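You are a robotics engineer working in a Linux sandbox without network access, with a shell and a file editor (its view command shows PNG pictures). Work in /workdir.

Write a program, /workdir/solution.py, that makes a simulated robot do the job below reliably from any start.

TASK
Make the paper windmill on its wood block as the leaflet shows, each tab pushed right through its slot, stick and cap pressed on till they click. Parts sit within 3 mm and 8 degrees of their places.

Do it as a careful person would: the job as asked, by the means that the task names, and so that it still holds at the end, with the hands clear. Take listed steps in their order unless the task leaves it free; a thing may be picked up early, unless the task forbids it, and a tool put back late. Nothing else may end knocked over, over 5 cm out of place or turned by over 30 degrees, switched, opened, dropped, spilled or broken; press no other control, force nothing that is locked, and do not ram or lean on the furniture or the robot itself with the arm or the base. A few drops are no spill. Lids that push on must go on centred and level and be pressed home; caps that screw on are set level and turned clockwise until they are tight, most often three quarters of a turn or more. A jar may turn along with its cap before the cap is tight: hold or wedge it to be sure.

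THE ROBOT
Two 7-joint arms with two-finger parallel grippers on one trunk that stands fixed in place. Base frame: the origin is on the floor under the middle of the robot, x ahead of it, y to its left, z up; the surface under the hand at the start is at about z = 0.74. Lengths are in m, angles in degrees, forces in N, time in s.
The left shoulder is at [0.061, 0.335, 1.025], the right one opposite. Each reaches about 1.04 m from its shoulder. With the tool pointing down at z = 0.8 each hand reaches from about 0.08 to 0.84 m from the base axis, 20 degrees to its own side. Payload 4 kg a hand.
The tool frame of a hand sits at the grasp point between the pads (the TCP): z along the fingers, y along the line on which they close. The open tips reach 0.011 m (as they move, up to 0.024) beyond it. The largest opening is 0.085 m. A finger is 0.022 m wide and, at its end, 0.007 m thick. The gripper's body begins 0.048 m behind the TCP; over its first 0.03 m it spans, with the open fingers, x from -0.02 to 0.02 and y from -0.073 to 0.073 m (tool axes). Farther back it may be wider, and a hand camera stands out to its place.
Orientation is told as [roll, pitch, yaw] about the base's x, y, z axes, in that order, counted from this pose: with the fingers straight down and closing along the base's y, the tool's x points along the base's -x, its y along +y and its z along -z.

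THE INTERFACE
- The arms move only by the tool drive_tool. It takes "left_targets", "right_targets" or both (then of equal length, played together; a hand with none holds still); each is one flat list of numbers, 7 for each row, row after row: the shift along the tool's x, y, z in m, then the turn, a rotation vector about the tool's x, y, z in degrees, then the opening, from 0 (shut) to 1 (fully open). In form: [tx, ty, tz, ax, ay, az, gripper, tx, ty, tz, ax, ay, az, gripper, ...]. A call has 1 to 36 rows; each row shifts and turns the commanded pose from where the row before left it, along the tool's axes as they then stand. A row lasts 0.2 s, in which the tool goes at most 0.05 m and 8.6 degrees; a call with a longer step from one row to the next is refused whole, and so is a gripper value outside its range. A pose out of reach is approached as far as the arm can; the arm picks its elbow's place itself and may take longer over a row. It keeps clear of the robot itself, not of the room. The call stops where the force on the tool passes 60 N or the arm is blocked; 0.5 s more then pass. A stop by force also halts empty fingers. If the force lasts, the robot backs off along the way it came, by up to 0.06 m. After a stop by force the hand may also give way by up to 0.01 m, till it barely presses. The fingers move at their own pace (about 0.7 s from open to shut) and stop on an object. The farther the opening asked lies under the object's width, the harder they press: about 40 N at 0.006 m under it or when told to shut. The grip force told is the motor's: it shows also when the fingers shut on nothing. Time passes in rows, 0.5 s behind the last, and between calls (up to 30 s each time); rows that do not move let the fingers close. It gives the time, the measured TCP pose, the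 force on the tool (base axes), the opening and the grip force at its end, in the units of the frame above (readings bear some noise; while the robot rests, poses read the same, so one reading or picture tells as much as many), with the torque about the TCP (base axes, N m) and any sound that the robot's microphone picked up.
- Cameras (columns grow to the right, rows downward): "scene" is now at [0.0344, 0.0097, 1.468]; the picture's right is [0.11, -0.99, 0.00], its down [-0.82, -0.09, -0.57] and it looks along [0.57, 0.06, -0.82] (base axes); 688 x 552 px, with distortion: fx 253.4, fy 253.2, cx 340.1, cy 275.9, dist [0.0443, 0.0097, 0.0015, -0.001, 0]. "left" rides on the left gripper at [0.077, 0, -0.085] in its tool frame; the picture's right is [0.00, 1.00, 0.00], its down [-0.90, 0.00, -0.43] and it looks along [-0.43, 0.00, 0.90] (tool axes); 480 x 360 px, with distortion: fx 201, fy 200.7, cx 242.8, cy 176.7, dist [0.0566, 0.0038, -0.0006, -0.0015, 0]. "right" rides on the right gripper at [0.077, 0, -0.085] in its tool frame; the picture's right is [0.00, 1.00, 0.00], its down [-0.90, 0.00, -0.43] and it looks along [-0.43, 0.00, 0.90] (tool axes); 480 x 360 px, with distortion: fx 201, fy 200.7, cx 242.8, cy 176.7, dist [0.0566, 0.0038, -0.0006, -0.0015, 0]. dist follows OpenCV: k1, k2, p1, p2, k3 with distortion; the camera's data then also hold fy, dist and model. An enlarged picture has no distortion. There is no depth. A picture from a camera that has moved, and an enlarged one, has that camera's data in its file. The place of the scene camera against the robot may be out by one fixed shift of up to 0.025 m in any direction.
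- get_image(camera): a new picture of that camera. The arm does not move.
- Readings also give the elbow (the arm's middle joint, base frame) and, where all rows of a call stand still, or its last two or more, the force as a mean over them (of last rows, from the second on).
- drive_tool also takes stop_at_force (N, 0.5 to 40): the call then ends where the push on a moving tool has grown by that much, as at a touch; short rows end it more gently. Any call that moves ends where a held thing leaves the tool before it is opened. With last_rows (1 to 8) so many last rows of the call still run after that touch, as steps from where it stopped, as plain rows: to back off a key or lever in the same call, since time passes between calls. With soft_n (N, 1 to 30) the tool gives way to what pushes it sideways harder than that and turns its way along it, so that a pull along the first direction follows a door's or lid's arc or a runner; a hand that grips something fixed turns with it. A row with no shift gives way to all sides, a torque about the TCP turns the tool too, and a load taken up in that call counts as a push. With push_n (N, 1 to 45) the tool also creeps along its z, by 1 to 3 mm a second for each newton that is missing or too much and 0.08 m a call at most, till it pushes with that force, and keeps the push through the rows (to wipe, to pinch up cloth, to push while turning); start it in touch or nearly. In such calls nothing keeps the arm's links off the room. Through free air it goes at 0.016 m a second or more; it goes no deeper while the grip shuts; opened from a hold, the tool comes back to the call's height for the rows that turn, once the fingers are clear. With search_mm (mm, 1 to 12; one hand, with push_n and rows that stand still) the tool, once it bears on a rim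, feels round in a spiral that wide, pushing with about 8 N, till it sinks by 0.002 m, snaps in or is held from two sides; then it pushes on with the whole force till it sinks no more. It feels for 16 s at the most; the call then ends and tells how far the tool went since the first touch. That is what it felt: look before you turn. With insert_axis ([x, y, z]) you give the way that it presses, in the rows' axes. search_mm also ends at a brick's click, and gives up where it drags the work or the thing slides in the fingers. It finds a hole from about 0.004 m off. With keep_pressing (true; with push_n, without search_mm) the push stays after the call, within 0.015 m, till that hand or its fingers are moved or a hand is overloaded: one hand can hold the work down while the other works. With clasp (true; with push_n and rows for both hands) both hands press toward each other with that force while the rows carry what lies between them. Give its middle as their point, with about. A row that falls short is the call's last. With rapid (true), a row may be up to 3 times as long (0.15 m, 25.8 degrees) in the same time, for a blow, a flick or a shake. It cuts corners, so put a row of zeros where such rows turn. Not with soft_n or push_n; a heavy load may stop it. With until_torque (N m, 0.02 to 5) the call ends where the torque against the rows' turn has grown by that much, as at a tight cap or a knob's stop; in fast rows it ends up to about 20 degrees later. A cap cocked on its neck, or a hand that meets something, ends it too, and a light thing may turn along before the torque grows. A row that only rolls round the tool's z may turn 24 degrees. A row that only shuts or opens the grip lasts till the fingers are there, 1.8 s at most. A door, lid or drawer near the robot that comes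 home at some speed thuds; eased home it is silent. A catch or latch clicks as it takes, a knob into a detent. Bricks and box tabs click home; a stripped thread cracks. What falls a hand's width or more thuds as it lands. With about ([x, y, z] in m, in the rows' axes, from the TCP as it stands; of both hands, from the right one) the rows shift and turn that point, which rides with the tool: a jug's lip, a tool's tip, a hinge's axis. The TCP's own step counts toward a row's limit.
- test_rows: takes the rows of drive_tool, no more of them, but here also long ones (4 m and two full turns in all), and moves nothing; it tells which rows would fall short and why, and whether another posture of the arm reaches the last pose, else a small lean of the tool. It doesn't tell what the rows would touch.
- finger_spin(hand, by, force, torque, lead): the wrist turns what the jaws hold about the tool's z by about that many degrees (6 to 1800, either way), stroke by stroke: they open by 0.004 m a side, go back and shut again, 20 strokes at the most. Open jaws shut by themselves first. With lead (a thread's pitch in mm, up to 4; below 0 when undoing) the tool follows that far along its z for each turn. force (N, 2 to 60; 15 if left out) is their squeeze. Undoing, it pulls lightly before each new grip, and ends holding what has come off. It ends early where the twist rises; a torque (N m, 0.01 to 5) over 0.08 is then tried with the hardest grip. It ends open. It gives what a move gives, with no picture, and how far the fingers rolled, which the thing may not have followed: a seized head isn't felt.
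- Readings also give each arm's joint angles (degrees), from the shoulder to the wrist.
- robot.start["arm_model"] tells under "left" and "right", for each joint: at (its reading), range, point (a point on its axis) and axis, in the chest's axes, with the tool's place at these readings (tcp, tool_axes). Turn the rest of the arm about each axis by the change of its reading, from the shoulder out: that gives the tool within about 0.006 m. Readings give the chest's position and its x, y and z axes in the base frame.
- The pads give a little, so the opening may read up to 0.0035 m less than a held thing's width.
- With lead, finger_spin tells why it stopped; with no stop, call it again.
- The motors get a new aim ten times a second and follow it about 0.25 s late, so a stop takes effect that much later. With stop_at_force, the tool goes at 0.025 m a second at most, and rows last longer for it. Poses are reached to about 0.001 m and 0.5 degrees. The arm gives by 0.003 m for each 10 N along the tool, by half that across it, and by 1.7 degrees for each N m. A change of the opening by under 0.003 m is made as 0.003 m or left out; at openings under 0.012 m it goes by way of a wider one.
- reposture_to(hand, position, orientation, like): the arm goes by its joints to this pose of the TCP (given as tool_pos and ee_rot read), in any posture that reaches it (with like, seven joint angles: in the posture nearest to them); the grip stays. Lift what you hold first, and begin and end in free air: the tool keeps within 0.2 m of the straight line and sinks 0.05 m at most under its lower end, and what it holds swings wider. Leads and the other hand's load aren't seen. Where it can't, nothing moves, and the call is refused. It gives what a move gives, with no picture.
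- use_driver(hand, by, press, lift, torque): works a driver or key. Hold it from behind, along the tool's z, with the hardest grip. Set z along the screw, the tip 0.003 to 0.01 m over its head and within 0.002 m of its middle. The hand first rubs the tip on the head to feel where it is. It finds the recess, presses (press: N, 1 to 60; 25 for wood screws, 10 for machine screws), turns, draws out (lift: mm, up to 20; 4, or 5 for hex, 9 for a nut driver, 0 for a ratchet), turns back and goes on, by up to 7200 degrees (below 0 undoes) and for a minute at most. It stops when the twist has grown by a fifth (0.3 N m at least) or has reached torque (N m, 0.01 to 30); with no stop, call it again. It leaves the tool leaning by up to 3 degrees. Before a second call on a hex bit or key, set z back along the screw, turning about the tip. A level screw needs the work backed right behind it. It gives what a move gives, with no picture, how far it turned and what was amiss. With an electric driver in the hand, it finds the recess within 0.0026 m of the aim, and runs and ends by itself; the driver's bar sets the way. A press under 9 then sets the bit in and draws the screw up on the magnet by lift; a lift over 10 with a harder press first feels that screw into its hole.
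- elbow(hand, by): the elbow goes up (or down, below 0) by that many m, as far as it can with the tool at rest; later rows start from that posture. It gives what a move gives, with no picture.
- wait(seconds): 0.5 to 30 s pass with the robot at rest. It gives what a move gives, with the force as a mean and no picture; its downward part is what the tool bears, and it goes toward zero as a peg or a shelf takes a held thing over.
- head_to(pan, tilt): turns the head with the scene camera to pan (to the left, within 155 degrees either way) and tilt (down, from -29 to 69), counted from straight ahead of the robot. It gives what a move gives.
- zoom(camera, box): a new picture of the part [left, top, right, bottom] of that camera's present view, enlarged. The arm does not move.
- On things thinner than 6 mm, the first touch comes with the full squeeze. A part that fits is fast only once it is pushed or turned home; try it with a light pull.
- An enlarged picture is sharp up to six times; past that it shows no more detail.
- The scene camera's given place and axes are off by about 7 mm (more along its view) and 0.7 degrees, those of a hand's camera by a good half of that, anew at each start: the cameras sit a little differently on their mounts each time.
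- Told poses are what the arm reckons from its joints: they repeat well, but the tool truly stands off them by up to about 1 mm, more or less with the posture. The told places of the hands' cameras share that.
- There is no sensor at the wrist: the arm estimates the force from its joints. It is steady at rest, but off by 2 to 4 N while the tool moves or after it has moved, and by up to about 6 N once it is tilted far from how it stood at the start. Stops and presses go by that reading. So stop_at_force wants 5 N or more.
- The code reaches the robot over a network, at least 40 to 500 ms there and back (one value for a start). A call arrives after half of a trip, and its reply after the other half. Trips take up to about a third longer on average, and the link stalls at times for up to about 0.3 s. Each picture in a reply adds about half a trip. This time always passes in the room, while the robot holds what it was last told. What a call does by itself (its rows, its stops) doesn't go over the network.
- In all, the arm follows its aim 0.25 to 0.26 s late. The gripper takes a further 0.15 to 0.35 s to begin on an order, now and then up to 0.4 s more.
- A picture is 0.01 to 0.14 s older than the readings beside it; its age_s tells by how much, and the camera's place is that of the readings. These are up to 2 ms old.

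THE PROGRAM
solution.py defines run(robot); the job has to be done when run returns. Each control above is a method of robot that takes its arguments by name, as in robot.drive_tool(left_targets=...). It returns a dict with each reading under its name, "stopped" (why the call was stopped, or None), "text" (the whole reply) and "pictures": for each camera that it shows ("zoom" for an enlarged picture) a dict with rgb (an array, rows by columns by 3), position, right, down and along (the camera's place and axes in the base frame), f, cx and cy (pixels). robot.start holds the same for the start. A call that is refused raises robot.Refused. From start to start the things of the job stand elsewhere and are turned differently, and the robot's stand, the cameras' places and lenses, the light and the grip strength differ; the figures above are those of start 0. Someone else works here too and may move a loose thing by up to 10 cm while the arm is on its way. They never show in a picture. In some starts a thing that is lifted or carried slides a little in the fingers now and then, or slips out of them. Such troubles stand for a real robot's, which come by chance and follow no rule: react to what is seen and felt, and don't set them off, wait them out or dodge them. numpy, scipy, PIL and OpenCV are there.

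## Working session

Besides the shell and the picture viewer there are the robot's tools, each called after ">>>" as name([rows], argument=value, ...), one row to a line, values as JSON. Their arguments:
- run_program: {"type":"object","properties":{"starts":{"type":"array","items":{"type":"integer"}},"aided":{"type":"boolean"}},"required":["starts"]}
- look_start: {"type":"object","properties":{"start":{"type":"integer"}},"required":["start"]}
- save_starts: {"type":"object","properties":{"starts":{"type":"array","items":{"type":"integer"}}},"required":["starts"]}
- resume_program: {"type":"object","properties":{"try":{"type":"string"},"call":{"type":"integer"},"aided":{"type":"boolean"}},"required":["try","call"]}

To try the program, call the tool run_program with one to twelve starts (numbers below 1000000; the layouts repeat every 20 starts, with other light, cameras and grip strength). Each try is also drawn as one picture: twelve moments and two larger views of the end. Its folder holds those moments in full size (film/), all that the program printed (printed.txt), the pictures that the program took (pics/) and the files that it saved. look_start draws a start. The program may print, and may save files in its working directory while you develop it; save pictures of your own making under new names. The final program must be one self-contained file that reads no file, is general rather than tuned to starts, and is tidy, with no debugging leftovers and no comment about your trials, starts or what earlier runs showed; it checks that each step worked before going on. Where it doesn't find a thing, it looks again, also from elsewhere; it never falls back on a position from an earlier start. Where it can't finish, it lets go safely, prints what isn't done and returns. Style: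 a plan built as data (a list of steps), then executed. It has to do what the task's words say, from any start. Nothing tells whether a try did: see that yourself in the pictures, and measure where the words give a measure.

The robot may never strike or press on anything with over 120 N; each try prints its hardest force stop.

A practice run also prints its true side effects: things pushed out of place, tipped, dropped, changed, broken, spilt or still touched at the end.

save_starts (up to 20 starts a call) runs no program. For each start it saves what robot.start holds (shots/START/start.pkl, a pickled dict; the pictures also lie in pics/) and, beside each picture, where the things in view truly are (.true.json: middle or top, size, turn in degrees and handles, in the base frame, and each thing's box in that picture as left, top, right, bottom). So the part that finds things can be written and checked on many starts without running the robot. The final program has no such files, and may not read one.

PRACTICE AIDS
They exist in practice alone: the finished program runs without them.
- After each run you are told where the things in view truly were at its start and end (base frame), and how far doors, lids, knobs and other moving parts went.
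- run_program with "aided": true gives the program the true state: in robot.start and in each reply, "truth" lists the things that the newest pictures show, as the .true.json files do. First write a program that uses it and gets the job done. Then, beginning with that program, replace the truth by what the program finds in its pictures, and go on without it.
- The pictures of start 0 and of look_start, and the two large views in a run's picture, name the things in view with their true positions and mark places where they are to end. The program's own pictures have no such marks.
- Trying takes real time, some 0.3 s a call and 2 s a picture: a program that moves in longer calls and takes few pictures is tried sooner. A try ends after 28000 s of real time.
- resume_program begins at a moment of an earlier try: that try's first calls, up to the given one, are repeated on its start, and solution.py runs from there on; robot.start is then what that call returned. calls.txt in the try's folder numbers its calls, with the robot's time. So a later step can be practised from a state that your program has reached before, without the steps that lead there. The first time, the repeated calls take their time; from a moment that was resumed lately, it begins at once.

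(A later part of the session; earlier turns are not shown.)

View /tmp/m.png

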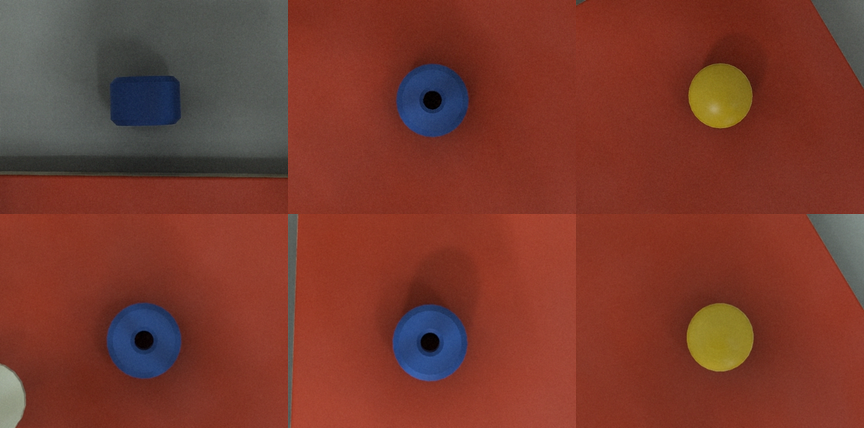

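```bash
cd /workdir; ls; ls src dev runs; wc -l src/* dev/*
```

```text
dev
pics
runs
shots
solution.py
src
start0
dev:
base.py
dbg.py
e1.py
e2.py
e3.py
e4.py
e5.py
e6.py
e7.py
e8.py
e9.py
fake.py
kin.py
lib.py
mont.py
show.py
vis.py

runs:
002_start1
003_start4
004_start4
005_start13
006_start1
007_start1
008_start1
009_start13
010_start13
011_start13
012_start13
013_start13
014_start13
015_start13
016_start16
016_start4
016_start5
017_start16
017_start4
017_start5

src:
a_head.py
b_core.py
c_vision.py
   13 src/a_head.py
  350 src/b_core.py
  251 src/c_vision.py
  101 dev/base.py
   22 dev/dbg.py
   17 dev/e1.py
   27 dev/e2.py
   32 dev/e3.py
   14 dev/e4.py
   29 dev/e5.py
   42 dev/e6.py
   35 dev/e7.py
   36 dev/e8.py
   28 dev/e9.py
   34 dev/fake.py
   46 dev/kin.py
   26 dev/lib.py
   15 dev/mont.py
    8 dev/show.py
   35 dev/vis.py
 1161 total
```

```bash
cd /workdir; cat src/a_head.py src/b_core.py
```

```text
"""Build the paper windmill on its wood block, in the order of the leaflet.

Lengths are in millimetres, angles in degrees and forces in newtons, in the robot's base frame unless said otherwise.
"""
from collections import namedtuple
from itertools import product

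import cv2
import numpy as np
from scipy import ndimage
from scipy.optimize import least_squares
from scipy.spatial.transform import Rotation


# ---------------------------------------------------------------- geometry

UP = np.array([0.0, 0.0, 1.0])
DOWNWARD = np.diag([-1.0, 1.0, -1.0])

# A hand's pose: the point midway between the fingertips, the tool's axes as columns, and the opening.
Pose = namedtuple("Pose", "tip rot gap")


class Failed(Exception):
    """A step did not work."""


def vec(*values):
    return np.array(values, float)


def unit(v):
    return v / np.linalg.norm(v)


def polar(angle):
    return vec(np.cos(np.radians(angle)), np.sin(np.radians(angle)))


def heading(azimuth):
    return np.append(polar(azimuth), 0.0)


def azimuth_of(v):
    return np.degrees(np.arctan2(v[1], v[0]))


def wrap(angle, period=360.0):
    return (angle + period / 2) % period - period / 2


def turned(rotvec):
    return Rotation.from_rotvec(rotvec, degrees=True).as_matrix()


def rotvec_of(matrix):
    return Rotation.from_matrix(matrix).as_rotvec(degrees=True)


def flat(v):
    return vec(v[0], v[1], 0.0)


def at_height(v, z):
    return vec(v[0], v[1], z)


def attitude(azimuth, lean, camera=180.0):
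    """Tool axes of a hand whose wrist leans towards `azimuth`; its camera is `camera` degrees round from there."""
    return turned(heading(azimuth + 90) * lean) @ turned(UP * (azimuth + camera + 180)) @ DOWNWARD


def swing_and_twist(rot):
    """Split tool axes into the lean from the vertical and the roll of the wrist."""
    axis = np.cross(UP, -rot[:, 2])
    size = np.linalg.norm(axis)
    swing = axis / max(size, 1e-9) * np.degrees(np.arctan2(size, -rot[2, 2]))
    return swing, azimuth_of((turned(-swing) @ rot @ DOWNWARD)[:, 0])


def between(a, b, count, laps=0):
    """`count` even steps from pose a to pose b; the wrist rolls the short way plus so many full laps."""
    (swing0, twist0), (swing1, twist1) = swing_and_twist(a.rot), swing_and_twist(b.rot)
    roll = wrap(twist1 - twist0) + 360 * laps
    return [Pose(a.tip + s * (b.tip - a.tip),
                 turned(swing0 + s * (swing1 - swing0)) @ turned(UP * (twist0 + s * roll)) @ DOWNWARD,
                 a.gap + s * (b.gap - a.gap)) for s in np.arange(1, count + 1) / count]


def subdivided(start, poses, step, turn, laps=0):
    """The poses with enough in between that none is over `step` mm and `turn` degrees from the one before."""
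    fine = []
    for before, after in zip([start, *poses], poses):
        probe = [before, *between(before, after, 12, laps)]
        need = max(max(np.linalg.norm(b.tip - a.tip) / step, np.linalg.norm(tcp_of(b) - tcp_of(a)) / 47,
                       np.linalg.norm(rotvec_of(a.rot.T @ b.rot)) / turn) for a, b in zip(probe, probe[1:]))
        fine += between(before, after, max(1, int(np.ceil(12 * need - 0.02))), laps)
    return fine


def finger_reach(gap):
    """How far the fingertips stand beyond the TCP."""
    return np.sqrt(57.15 ** 2 - (gap / 2 - 5.2) ** 2) - 32.6


def tcp_of(pose):
    return pose.tip - pose.rot[:, 2] * finger_reach(pose.gap)


def shifted(pose, by):
    return pose._replace(tip=pose.tip + by)


# ---------------------------------------------------------------- the robot

class View:
    """A picture with the place of its camera; `mount` corrects that place by a shift and a turn in tool axes."""

    def __init__(self, picture, tool=np.eye(3), mount=np.zeros(6)):
        self.picture, self.tool, self.mount = picture, tool, mount
        self.rgb = picture["rgb"]
        self.origin = 1000 * np.asarray(picture["position"]) + tool @ mount[:3]
        self.axes = turned(tool @ mount[3:]) @ np.column_stack([picture[k] for k in ("right", "down", "along")])
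        self.matrix = np.array([[picture["f"], 0, picture["cx"]],
                                [0, picture.get("fy", picture["f"]), picture["cy"]], [0, 0, 1.0]])
        self.lens = np.asarray(picture.get("dist", np.zeros(5)), float)

    def remounted(self, mount):
        return View(self.picture, self.tool, mount)

    def project(self, points):
        local = (np.asarray(points) - self.origin) @ self.axes
        x, y = (local[..., i] / np.maximum(local[..., 2], 1e-3) for i in (0, 1))
        k1, k2, p1, p2, k3 = self.lens
        r2 = x * x + y * y
        radial = 1 + r2 * (k1 + r2 * (k2 + r2 * k3))
        bent = np.stack([x * radial + 2 * p1 * x * y + p2 * (r2 + 2 * x * x),
                         y * radial + 2 * p2 * x * y + p1 * (r2 + 2 * y * y)], -1)
        return bent * np.diag(self.matrix)[:2] + self.matrix[:2, 2]

    def ray(self, pixel):
        x, y = cv2.undistortPoints(np.array([[pixel]], float), self.matrix, self.lens)[0, 0]
        return unit(self.axes @ vec(x, y, 1))

    def towards(self, point, z):
        """Where the line of sight through `point` meets the level z."""
        sight = point - self.origin
        return self.origin + sight * (z - self.origin[2]) / sight[2]

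    def plan(self, centre, half, grain, axes=np.eye(3)):
        return Plan(self, centre, half, grain, axes)


class Plan:
    """A picture redrawn to scale on a plane: columns run along axes[:, 0], rows along axes[:, 1]."""

    def __init__(self, view, centre, half, grain, axes):
        self.centre, self.grain, self.axes = centre, grain, axes
        self.middle = np.round(np.broadcast_to(half, 2) / grain).astype(int)
        self.x, self.y = np.meshgrid(*(np.arange(-n, n + 1) * grain for n in self.middle))
        pixels = view.project(centre + self.x[..., None] * axes[:, 0] + self.y[..., None] * axes[:, 1])
        pixels = np.clip(pixels, -10, 1e4).astype(np.float32)
        self.rgb = cv2.remap(view.rgb.astype(np.float32), pixels, None, cv2.INTER_LINEAR)
        self.seen = ((pixels >= 0) & (pixels <= np.array(view.rgb.shape[1::-1]) - 1)).all(-1)

    def point(self, column, row):
        return self.centre + self.axes[:, :2] @ ((vec(column, row) - self.middle) * self.grain)


class Link:
    """The robot's controls, with its latest readings and the clicks it has heard."""

    def __init__(self, robot):
        self.robot, self.readings, self.clicks = robot, dict(robot.start), 0

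    def call(self, control, **arguments):
        try:
            reply = getattr(self.robot, control)(**arguments)
        except self.robot.Refused as refusal:
            raise Failed(f"{control} was refused: {refusal}") from None
        self.readings.update(reply)
        self.clicks += sum(line.count("click") for line in reply["text"].splitlines() if line.startswith("heard"))
        return reply


class Joints:
    """Kinematics of one arm, to foresee how well it follows a path."""

    def __init__(self, start, side):
        model, chest = start["arm_model"][side], np.array(start["chest position"])
        self.home, self.limits = np.array(model["at"]), np.array(model["range"])
        self.points, self.axes = 1000 * (np.array(model["point"]) + chest), np.array(model["axis"])
        self.tcp, self.rot = 1000 * (np.array(model["tcp"]) + chest), np.array(model["tool_axes"]).T
        self.left_bound = np.inf

    def forward(self, angles):
        rot, shift, points, axes = np.eye(3), np.zeros(3), [], []
        for point, axis, turn in zip(self.points, self.axes, turned(self.axes * (angles - self.home)[:, None])):
            points.append(rot @ point + shift)
            axes.append(rot @ axis)
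            shift, rot = shift + rot @ (point - turn @ point), rot @ turn
        return rot @ self.tcp + shift, rot @ self.rot, np.array(points), np.array(axes)

    def room(self, angles):
        """How far, in degrees, a posture is from the joints' limits, a stretched elbow and the bound on the left."""
        to_limits = np.minimum(angles - self.limits[:, 0], self.limits[:, 1] - angles) - vec(10, 0, 10, 0, 15, 0, 10)
        return min(to_limits.min(), angles[3] - 15, (self.left_bound - self.forward(angles)[2][3:, 1].max()) / 3 + 10)

    def follow(self, angles, poses):
        """The joint angles at each of the poses, with the elbow kept up; cut short at a pose out of reach."""
        track = []
        for pose in poses:
            goal = tcp_of(pose)
            for attempt in range(10):
                tcp, rot, points, axes = self.forward(angles)
                error = np.r_[(goal - tcp) / 300, np.radians(rotvec_of(pose.rot @ rot.T))]
                if attempt and np.linalg.norm(error) < 0.004:
                    break
                jacobian = np.r_[np.cross(axes, tcp - points).T / 300, axes.T]
                inverse = jacobian.T @ np.linalg.inv(jacobian @ jacobian.T + 1e-3 * np.eye(6))
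                lift = np.r_[np.cross(axes[:3], points[3] - points[:3])[:, 2], 0, 0, 0, 0] / 1500 * (attempt == 0)
                angles = angles + np.clip(np.degrees(inverse @ (error - jacobian @ lift) + lift), -20, 20)
            else:
                break
            track.append(angles)
        return track

    def room_along(self, angles, poses):
        """The least room on the way through the poses; the way out of a tight start is not counted."""
        track = self.follow(angles, poses)
        if len(track) < len(poses):
            return -180.0
        rooms = np.array([self.room(q) for q in track])
        return (rooms if rooms.min() < self.room(angles) - 2 else rooms[-1:]).min()

    def posture(self, goal):
        """The plain elbow-up posture for a pose, or None where it is out of reach."""
        wrist = tcp_of(goal) - 310 * goal.rot[:, 2] - self.points[1]
        angles = vec(azimuth_of(wrist) * self.axes[0, 2], 25, 0, 85, 0, 70, 0)
        tcp, rot = self.forward(angles)[:2]
        poses = between(Pose(tcp, rot, 85.0), goal, 10)
        track = self.follow(angles, poses)
        if len(track) < len(poses):
            return None
        plain = wrap(track[-1])
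        flipped = wrap(plain * vec(1, 1, 1, 1, 1, -1, 1) + vec(0, 0, 0, 0, 180, 0, 180))
        return plain if self.room(plain) > min(10, self.room(flipped)) else flipped

    def ease(self, *poses):
        """The least room that the plain postures for these poses have."""
        postures = [self.posture(pose) for pose in poses]
        return min(-180.0 if q is None else self.room(q) for q in postures)


class Hand:
    """One arm with its gripper and camera."""

    def __init__(self, link, side):
        self.link, self.side = link, side
        self.mount = np.zeros(6)
        self.gap = 85.0
        self.joints = Joints(link.robot.start, side)

    def reading(self, name):
        return np.array(self.link.readings[f"{self.side}_{name}"], float)

    @property
    def tcp(self):
        return 1000 * self.reading("tool_pos")

    @property
    def rot(self):
        return Rotation.from_euler("xyz", self.reading("ee_rot"), degrees=True).as_matrix() @ DOWNWARD

    @property
    def width(self):
        return 1000 * float(self.reading("grip_width"))

    @property
    def pose(self):
        return Pose(self.tcp + self.rot[:, 2] * finger_reach(self.gap), self.rot, self.gap)

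    def move(self, *poses, step=45.0, turn=8.0, **options):
        """Drive through the poses in straight lines; returns why the move was stopped, or None."""
        fine = subdivided(self.pose, poses, step, turn)
        for i in range(0, len(fine), 36):
            rows, tcp, rot = [], self.tcp, self.rot
            for pose in fine[i:i + 36]:
                rows += [*(rot.T @ (tcp_of(pose) - tcp) / 1000), *rotvec_of(rot.T @ pose.rot), pose.gap / 85]
                tcp, rot, self.gap = tcp_of(pose), pose.rot, pose.gap
            stopped = self.link.call("drive_tool", **{f"{self.side}_targets": [float(x) for x in rows]}, **options)["stopped"]
            if stopped:
                return stopped
        return None

    def ways(self, start, goal):
        """Ways from pose to pose: direct or by way of an upright hand, with the wrist rolling either way."""
        for laps in (0, 1, -1):
            yield subdivided(start, [goal], 45, 8, laps)
            half = between(start, goal, 2, laps)[0]
            out = flat(half.tip - self.joints.points[1])
            upright = Pose(half.tip + unit(out) * (np.clip(np.linalg.norm(out), 400, 600) - np.linalg.norm(out)),
                           turned(-swing_and_twist(half.rot)[0]) @ half.rot, half.gap)
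            if abs(wrap(swing_and_twist(goal.rot)[1] - swing_and_twist(start.rot)[1]) + 360 * laps) < 350:
                yield subdivided(start, [upright, goal], 45, 8)

    def travel(self, goal, height=-np.inf):
        """Go up to `height`, across and down to `goal`, and come to rest there."""
        up, over = (pose._replace(tip=at_height(pose.tip, max(height, pose.tip[2]))) for pose in (self.pose, goal))
        rise = subdivided(self.pose, [up], 45, 8) if height > self.pose.tip[2] + 2 else []
        sink = subdivided(over, [goal], 45, 8)
        angles = self.reading("joint angles")
        enough = min(8, self.joints.ease(goal) - 5)
        left = max((rise + way + sink for way in self.ways(up, over)),
                   key=lambda poses: min(self.joints.room_along(angles, poses), 20) - len(poses) / 4)
        while left and self.joints.room_along(self.reading("joint angles"), left) > max(enough, -5):
            count = len(left) if len(left) <= 24 else 16
            stopped = self.move(*left[:count], step=47, turn=8.4)
            if stopped:
                raise Failed(f"the {self.side} hand was stopped on its way: {stopped}")
            left = left[count:]
        if not self.is_at(goal):
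            self.rearrange(goal, height)

    def is_at(self, pose):
        return np.linalg.norm(self.pose.tip - pose.tip) < 4 and np.linalg.norm(rotvec_of(self.rot @ pose.rot.T)) < 2

    def rearrange(self, goal, height):
        """Go to `goal` by the joints, which gets the arm out of an awkward posture."""
        up, over = (pose._replace(tip=at_height(pose.tip, max(height + 50, pose.tip[2])), gap=self.gap) for pose in (self.pose, goal))
        like = self.joints.posture(over)
        if like is None:
            raise Failed(f"a pose is out of the {self.side} hand's reach")
        self.move(up)
        self.link.call("reposture_to", hand=self.side, position=(tcp_of(over) / 1000).tolist(), like=like.tolist(),
                       orientation=Rotation.from_matrix(over.rot @ DOWNWARD).as_euler("xyz", degrees=True).tolist())
        self.move(goal, goal)
        if not self.is_at(goal):
            raise Failed(f"the {self.side} hand did not get to where it was sent")

    def snap(self):
        return View(self.link.call("get_image", camera=self.side)["pictures"][self.side], self.rot, self.mount)

    def look(self, centre, radius):
        """An enlarged picture of the ball of that radius round `centre`."""
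        eye, axes = self.eye(self.pose)
        lens = self.link.robot.start["pictures"][self.side]
        local = (centre - eye) @ axes
        middle = local[:2] / local[2] * lens["f"] + vec(lens["cx"], lens["cy"])
        half = np.clip(lens["f"] * radius * np.linalg.norm(local) / local[2] ** 2, 30, 180) * vec(4 / 3, 1)
        middle = np.clip(middle, half, vec(480, 360) - half)
        box = np.round(np.r_[middle - half, middle + half]).astype(int).tolist()
        return View(self.link.call("zoom", camera=self.side, box=box)["pictures"]["zoom"], self.rot, self.mount)

    def eye(self, pose):
        """The place and axes of the camera with the hand in that pose."""
        axes = np.column_stack([(0, 1, 0), (-0.903, 0, -0.43), (-0.43, 0, 0.903)])
        return tcp_of(pose) + pose.rot @ (vec(77, 0, -85) + self.mount[:3]), pose.rot @ axes

    def viewpoint(self, eye, rot, gap=85.0):
        """The pose with these tool axes that puts the camera at `eye`."""
        pose = Pose(np.zeros(3), rot, gap)
        return shifted(pose, eye - self.eye(pose)[0])
```

```bash
cd /workdir; cat src/c_vision.py
```

```text
# ---------------------------------------------------------------- the kit

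# A thing's place: a point of it and its axes as columns.
Frame = namedtuple("Frame", "origin axes")

# The card, in its own axes: u runs from the middle along the cut of a vane, v is a quarter turn on.
SLOT_AT, SLOT_HALF = (20.0, 10.7), (4.6, 8.1)
HUB_CORNERS = [(23.5, 23.5), (23.45, 70.3)]
VANE_HINGE, VANE_LENGTH, TIP_LENGTH = 43.8, 35.9, 50.3

# The stick, along its length from the middle, and the handle, along its length from the end with the pegs.
STICK_HALF, STICK_THICK, STICK_HOLES, STICK_PIN, PIN_LENGTH = (74.6, 9.0), 2.3, (18.0, 58.0), -62.0, 34.7
HANDLE_PEGS, PEG_HEIGHT = (12.0, 52.0), 5.0

Kind = namedtuple("Kind", "name width height")
BEAD, CAP = Kind("bead", 18.0, 12.0), Kind("cap", 16.0, 18.0)

# A bead or the cap as seen: its middle, and whether it is "upright", "upside down" or "lying" along an azimuth.
Part = namedtuple("Part", "kind middle stance azimuth")


def level_frame(origin, azimuth):
    return Frame(origin, turned(UP * azimuth))


def within(frame, u, v, z=0.0):
    return frame.origin + frame.axes @ vec(u, v, z)


def facing(frame):
    return azimuth_of(frame.axes[:, 0])


def quarter_turned(frame, quarters):
    return Frame(frame.origin, frame.axes @ turned(UP * 90 * quarters))


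def turned_nearest(card, azimuth):
    """The same card, counted from the vane that points most nearly that way."""
    return quarter_turned(card, round(wrap(azimuth - facing(card)) / 90))


# ---------------------------------------------------------------- finding things in pictures

def grid(half, grain):
    n = np.round(np.broadcast_to(half, 2) / grain).astype(int)
    return np.meshgrid(np.arange(-n[0], n[0] + 1) * grain, np.arange(-n[1], n[1] + 1) * grain)


def soft(depth, grain):
    """A shape from how deep each point lies inside it, with edges one grain wide."""
    return np.clip(0.5 + depth / grain, 0, 1)


def peak(before, top, after):
    return (before - after) / (2 * (before - 2 * top + after) - 1e-9)


def match(view, frame, shape, half, channel, slack, grain, either_sign=False):
    """Slide a shape over the frame's plane by up to `slack`; returns its best place and the correlation there."""
    plan = view.plan(frame.origin, np.add(half, slack), grain, frame.axes)
    pattern = soft(shape(*grid(half, grain)), grain).astype(np.float32)
    if not plan.seen.any():
        return frame.origin, 0.0
    image = np.where(plan.seen, channel(plan.rgb), np.median(channel(plan.rgb)[plan.seen]))
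    image = image + 1e-3 * (np.indices(image.shape).sum(0) % 2)
    scores = cv2.matchTemplate(image.astype(np.float32), pattern, cv2.TM_CCOEFF_NORMED)
    scores = np.abs(scores) if either_sign else scores
    row, column = np.unravel_index(scores.argmax(), scores.shape)
    if not (0 < row < scores.shape[0] - 1 and 0 < column < scores.shape[1] - 1):
        return frame.origin, 0.0
    place = plan.point(column + peak(*scores[row, column - 1:column + 2]) + pattern.shape[1] // 2,
                       row + peak(*scores[row - 1:row + 2, column]) + pattern.shape[0] // 2)
    return place, scores[row, column]


def search(view, near, azimuths, shape, half, channel, slack, grain):
    """The best level frame for a shape among these azimuths, and the correlation there."""
    found = [match(view, level_frame(near, a), shape, half, channel, slack, grain) for a in azimuths]
    scores = [score for _, score in found]
    best = int(np.argmax(scores))
    fine = peak(*scores[best - 1:best + 2]) * (azimuths[1] - azimuths[0]) if 0 < best < len(scores) - 1 else 0
    return level_frame(found[best][0], azimuths[best] + fine), scores[best]


def ink(rgb):
    """1 where the picture is much less blue than the card, 0 on the card."""
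    return np.clip((0.75 - rgb[..., 2] / max(np.percentile(rgb[..., 2], 80), 1)) / 0.35, 0, 1)


def red_ink(rgb):
    return np.clip((rgb[..., 0] - rgb[..., 2]) / (rgb[..., 0] + rgb[..., 2] + 10) / 0.3, 0, 1)


def brightness(rgb):
    return rgb[..., 0] / 255


def pale(rgb):
    """1 on pale wood, 0 on the board and on dark wood."""
    return np.clip((rgb[..., 1] / max(np.percentile(rgb[..., 1], 90), 1) - 0.5) / 0.3, 0, 1)


def greenness(rgb):
    return rgb[..., 1] / 255


def colour_of(kind, rgb):
    """Above 0 where the picture has the colour of a bead or of the cap."""
    r, g, b = np.moveaxis(rgb, -1, 0)
    if kind is BEAD:
        return np.minimum((b - g) / (b + g + 15) - 0.12, (b - r) / (b + r + 15) - 0.1)
    return np.minimum((g - b) / (g + b + 15) - 0.42, g / (r + 15) - 0.5)


def slot_shape(u, v):
    return np.minimum(SLOT_HALF[0] - np.abs(u), SLOT_HALF[1] - np.abs(v))


def corner_shape(u, v):
    return np.abs(u) - np.abs(v)


def hub_shape(x, y):
    return np.max([slot_shape(u - SLOT_AT[0], v - SLOT_AT[1]) for u, v in ((x, y), (y, -x), (-x, -y), (-y, x))], 0)


def stick_shape(x, y):
    return STICK_HALF[1] - np.hypot(np.maximum(np.abs(x) - STICK_HALF[0] + STICK_HALF[1], 0), y)


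def hole_shape(x, y):
    return np.hypot(x, y) - 2.2


def find_hub(view, near, slack):
    """The card's frame from its four slots, sought on the level of `near`; its turn is known up to quarter turns."""
    card, score = max((search(view, near, np.arange(0, 90, 4.5), hub_shape, 28, channel, slack, 0.8) for channel in (ink, red_ink)),
                      key=lambda found: found[1])
    return card if score > 0.5 else None


def card_marks(view, card, slack):
    """Slots and checker corners of the card's hub: their places on the card and in the picture."""
    marks = []
    for quarter, spot in product(range(4), [SLOT_AT, *HUB_CORNERS]):
        axes = quarter_turned(card, quarter).axes
        frame = Frame(within(Frame(card.origin, axes), *spot), axes)
        if not view.plan(frame.origin, 8, 8, axes).seen.all():
            continue
        point, score = (match(view, frame, slot_shape, np.add(SLOT_HALF, 2.5), ink, slack, 0.25) if spot == SLOT_AT else
                        match(view, frame, corner_shape, 5.5, brightness, slack, 0.25, either_sign=True))
        if score > 0.75:
            marks.append((turned(UP * 90 * quarter) @ vec(*spot, 0), view.project(point)))
    return marks


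def fit_card(views, guesses, calibrate=False, level=True):
    """The card's frame from pictures of it, and with `calibrate` also how the camera sits on its hand."""
    card, mount = guesses[0], views[0].mount

    def unpack(x):
        return Frame(card.origin + x[:3], turned(x[3:6] * vec(not level, not level, 1)) @ card.axes), mount + x[6:] * calibrate

    def misfit(x):
        frame, seat = unpack(x)
        errors = []
        for view, seen in zip(views, marks):
            points = frame.origin + np.array([spot for spot, _ in seen]) @ frame.axes.T
            scale = np.linalg.norm(frame.origin - view.origin) / view.matrix[0, 0]
            errors += list((view.remounted(seat).project(points) - np.array([pixel for _, pixel in seen])).ravel() * scale)
        return np.r_[errors, x * 1e-3]

    for slack in (4.5, 2.0):
        marks = [card_marks(view, guess, slack) for view, guess in zip(views, guesses)]
        if min(map(len, marks)) < 4:
            raise Failed("too little of the card is in view")
        fit = least_squares(misfit, np.zeros(12), loss="soft_l1", f_scale=0.3)
        card, mount = unpack(fit.x)
        views, guesses = [view.remounted(mount) for view in views], [card] * len(views)
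    if np.median(np.abs(fit.fun[:-12])) > 0.6:
        raise Failed("the pictures of the card do not agree")
    return card, mount


def find_holes(view, stick, slack):
    """The stick's frame, on its top face, from its two holes; their spacing tells how far away it is."""
    found = [match(view, Frame(within(stick, x, 0), stick.axes), hole_shape, 4.5, greenness, slack, 0.1) for x in STICK_HOLES]
    (near, far), scores = zip(*found)
    scale = (STICK_HOLES[1] - STICK_HOLES[0]) / np.linalg.norm(far - near)
    if min(scores) < 0.7 or abs(scale - 1) > 0.15:
        return None
    near, far = (view.origin + (hole - view.origin) * scale for hole in (near, far))
    return level_frame(near - unit(far - near) * STICK_HOLES[0], azimuth_of(far - near))


def find_stick(view, near, slack):
    """The stick's frame wherever it lies within `slack` of `near`; x runs from the pin to the holes."""
    stick, score = search(view, near, np.arange(0, 180, 3.0), stick_shape, np.add(STICK_HALF, 6), pale, slack, 1.2)
    if score < 0.55:
        return None
    return find_holes(view, stick, 7) or find_holes(view, quarter_turned(stick, 2), 7)


def find_handle(view, guess):
    """The frame of the handle's top at its end with the pegs; x runs along the handle."""
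    def shape(x, y):
        return np.minimum(x + 27, 5 - np.abs(y))

    frame = Frame(within(guess, 27, 0), guess.axes)
    for turns, slack, grain in ((np.arange(-20, 21, 4.0), 30, 0.8), (np.arange(-3, 3.1, 0.5), 3, 0.15)):
        frame, score = search(view, frame.origin, facing(frame) + turns, shape, (35, 10), pale, slack, grain)
    return Frame(within(frame, -27, 0), frame.axes) if score > 0.7 else None


def blobs(view, kind, near, half, grain):
    """Patches with the colour and about the size of a bead or the cap, as (middle, mask, plan), nearest first."""
    plan = view.plan(near, half, grain)
    mask = ndimage.binary_opening((colour_of(kind, plan.rgb) > 0) & plan.seen, iterations=max(1, int(0.8 / grain)))
    labels, count = ndimage.label(mask)
    found = []
    for label in range(1, count + 1):
        points = np.argwhere(labels == label)[:, ::-1]
        if 60 < len(points) * grain ** 2 < 1200:
            hull = cv2.fillConvexPoly(np.zeros(mask.shape, np.uint8), cv2.convexHull(points), 1) > 0
            found.append((plan.point(*ndimage.center_of_mass(hull)[::-1]), hull, plan))
    return sorted(found, key=lambda blob: np.linalg.norm(blob[0] - near))


def crossing(views, points):
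    """Where the lines of sight through these points come nearest to each other."""
    across = [np.eye(3) - np.outer(*[unit(point - view.origin)] * 2) for view, point in zip(views, points)]
    return np.linalg.solve(sum(across), sum(a @ view.origin for a, view in zip(across, views)))


def describe(view, kind, middle):
    """How a bead or the cap stands, from a picture taken straight above it."""
    found = blobs(view, kind, middle, 20, 0.15)
    if not found:
        return None
    _, hull, plan = found[0]
    points = np.argwhere(hull)[:, ::-1].astype(np.float32)
    if hull.sum() > 0.87 * np.pi * cv2.minEnclosingCircle(points)[1] ** 2:
        row, column = ndimage.center_of_mass(hull)
        radius = np.hypot(plan.x - plan.x[0, int(column)], plan.y - plan.y[int(row), 0])
        holed = np.median(plan.rgb[radius < 1.2].sum(-1)) < 0.6 * np.median(plan.rgb[abs(radius - 5) < 1].sum(-1))
        return Part(kind, middle, "upside down" if kind is CAP and holed else "upright", 0.0)
    _, (length, breadth), azimuth = cv2.minAreaRect(points)
    return Part(kind, middle, "lying", azimuth if (length > breadth) == (kind.height > kind.width) else azimuth + 90)
```

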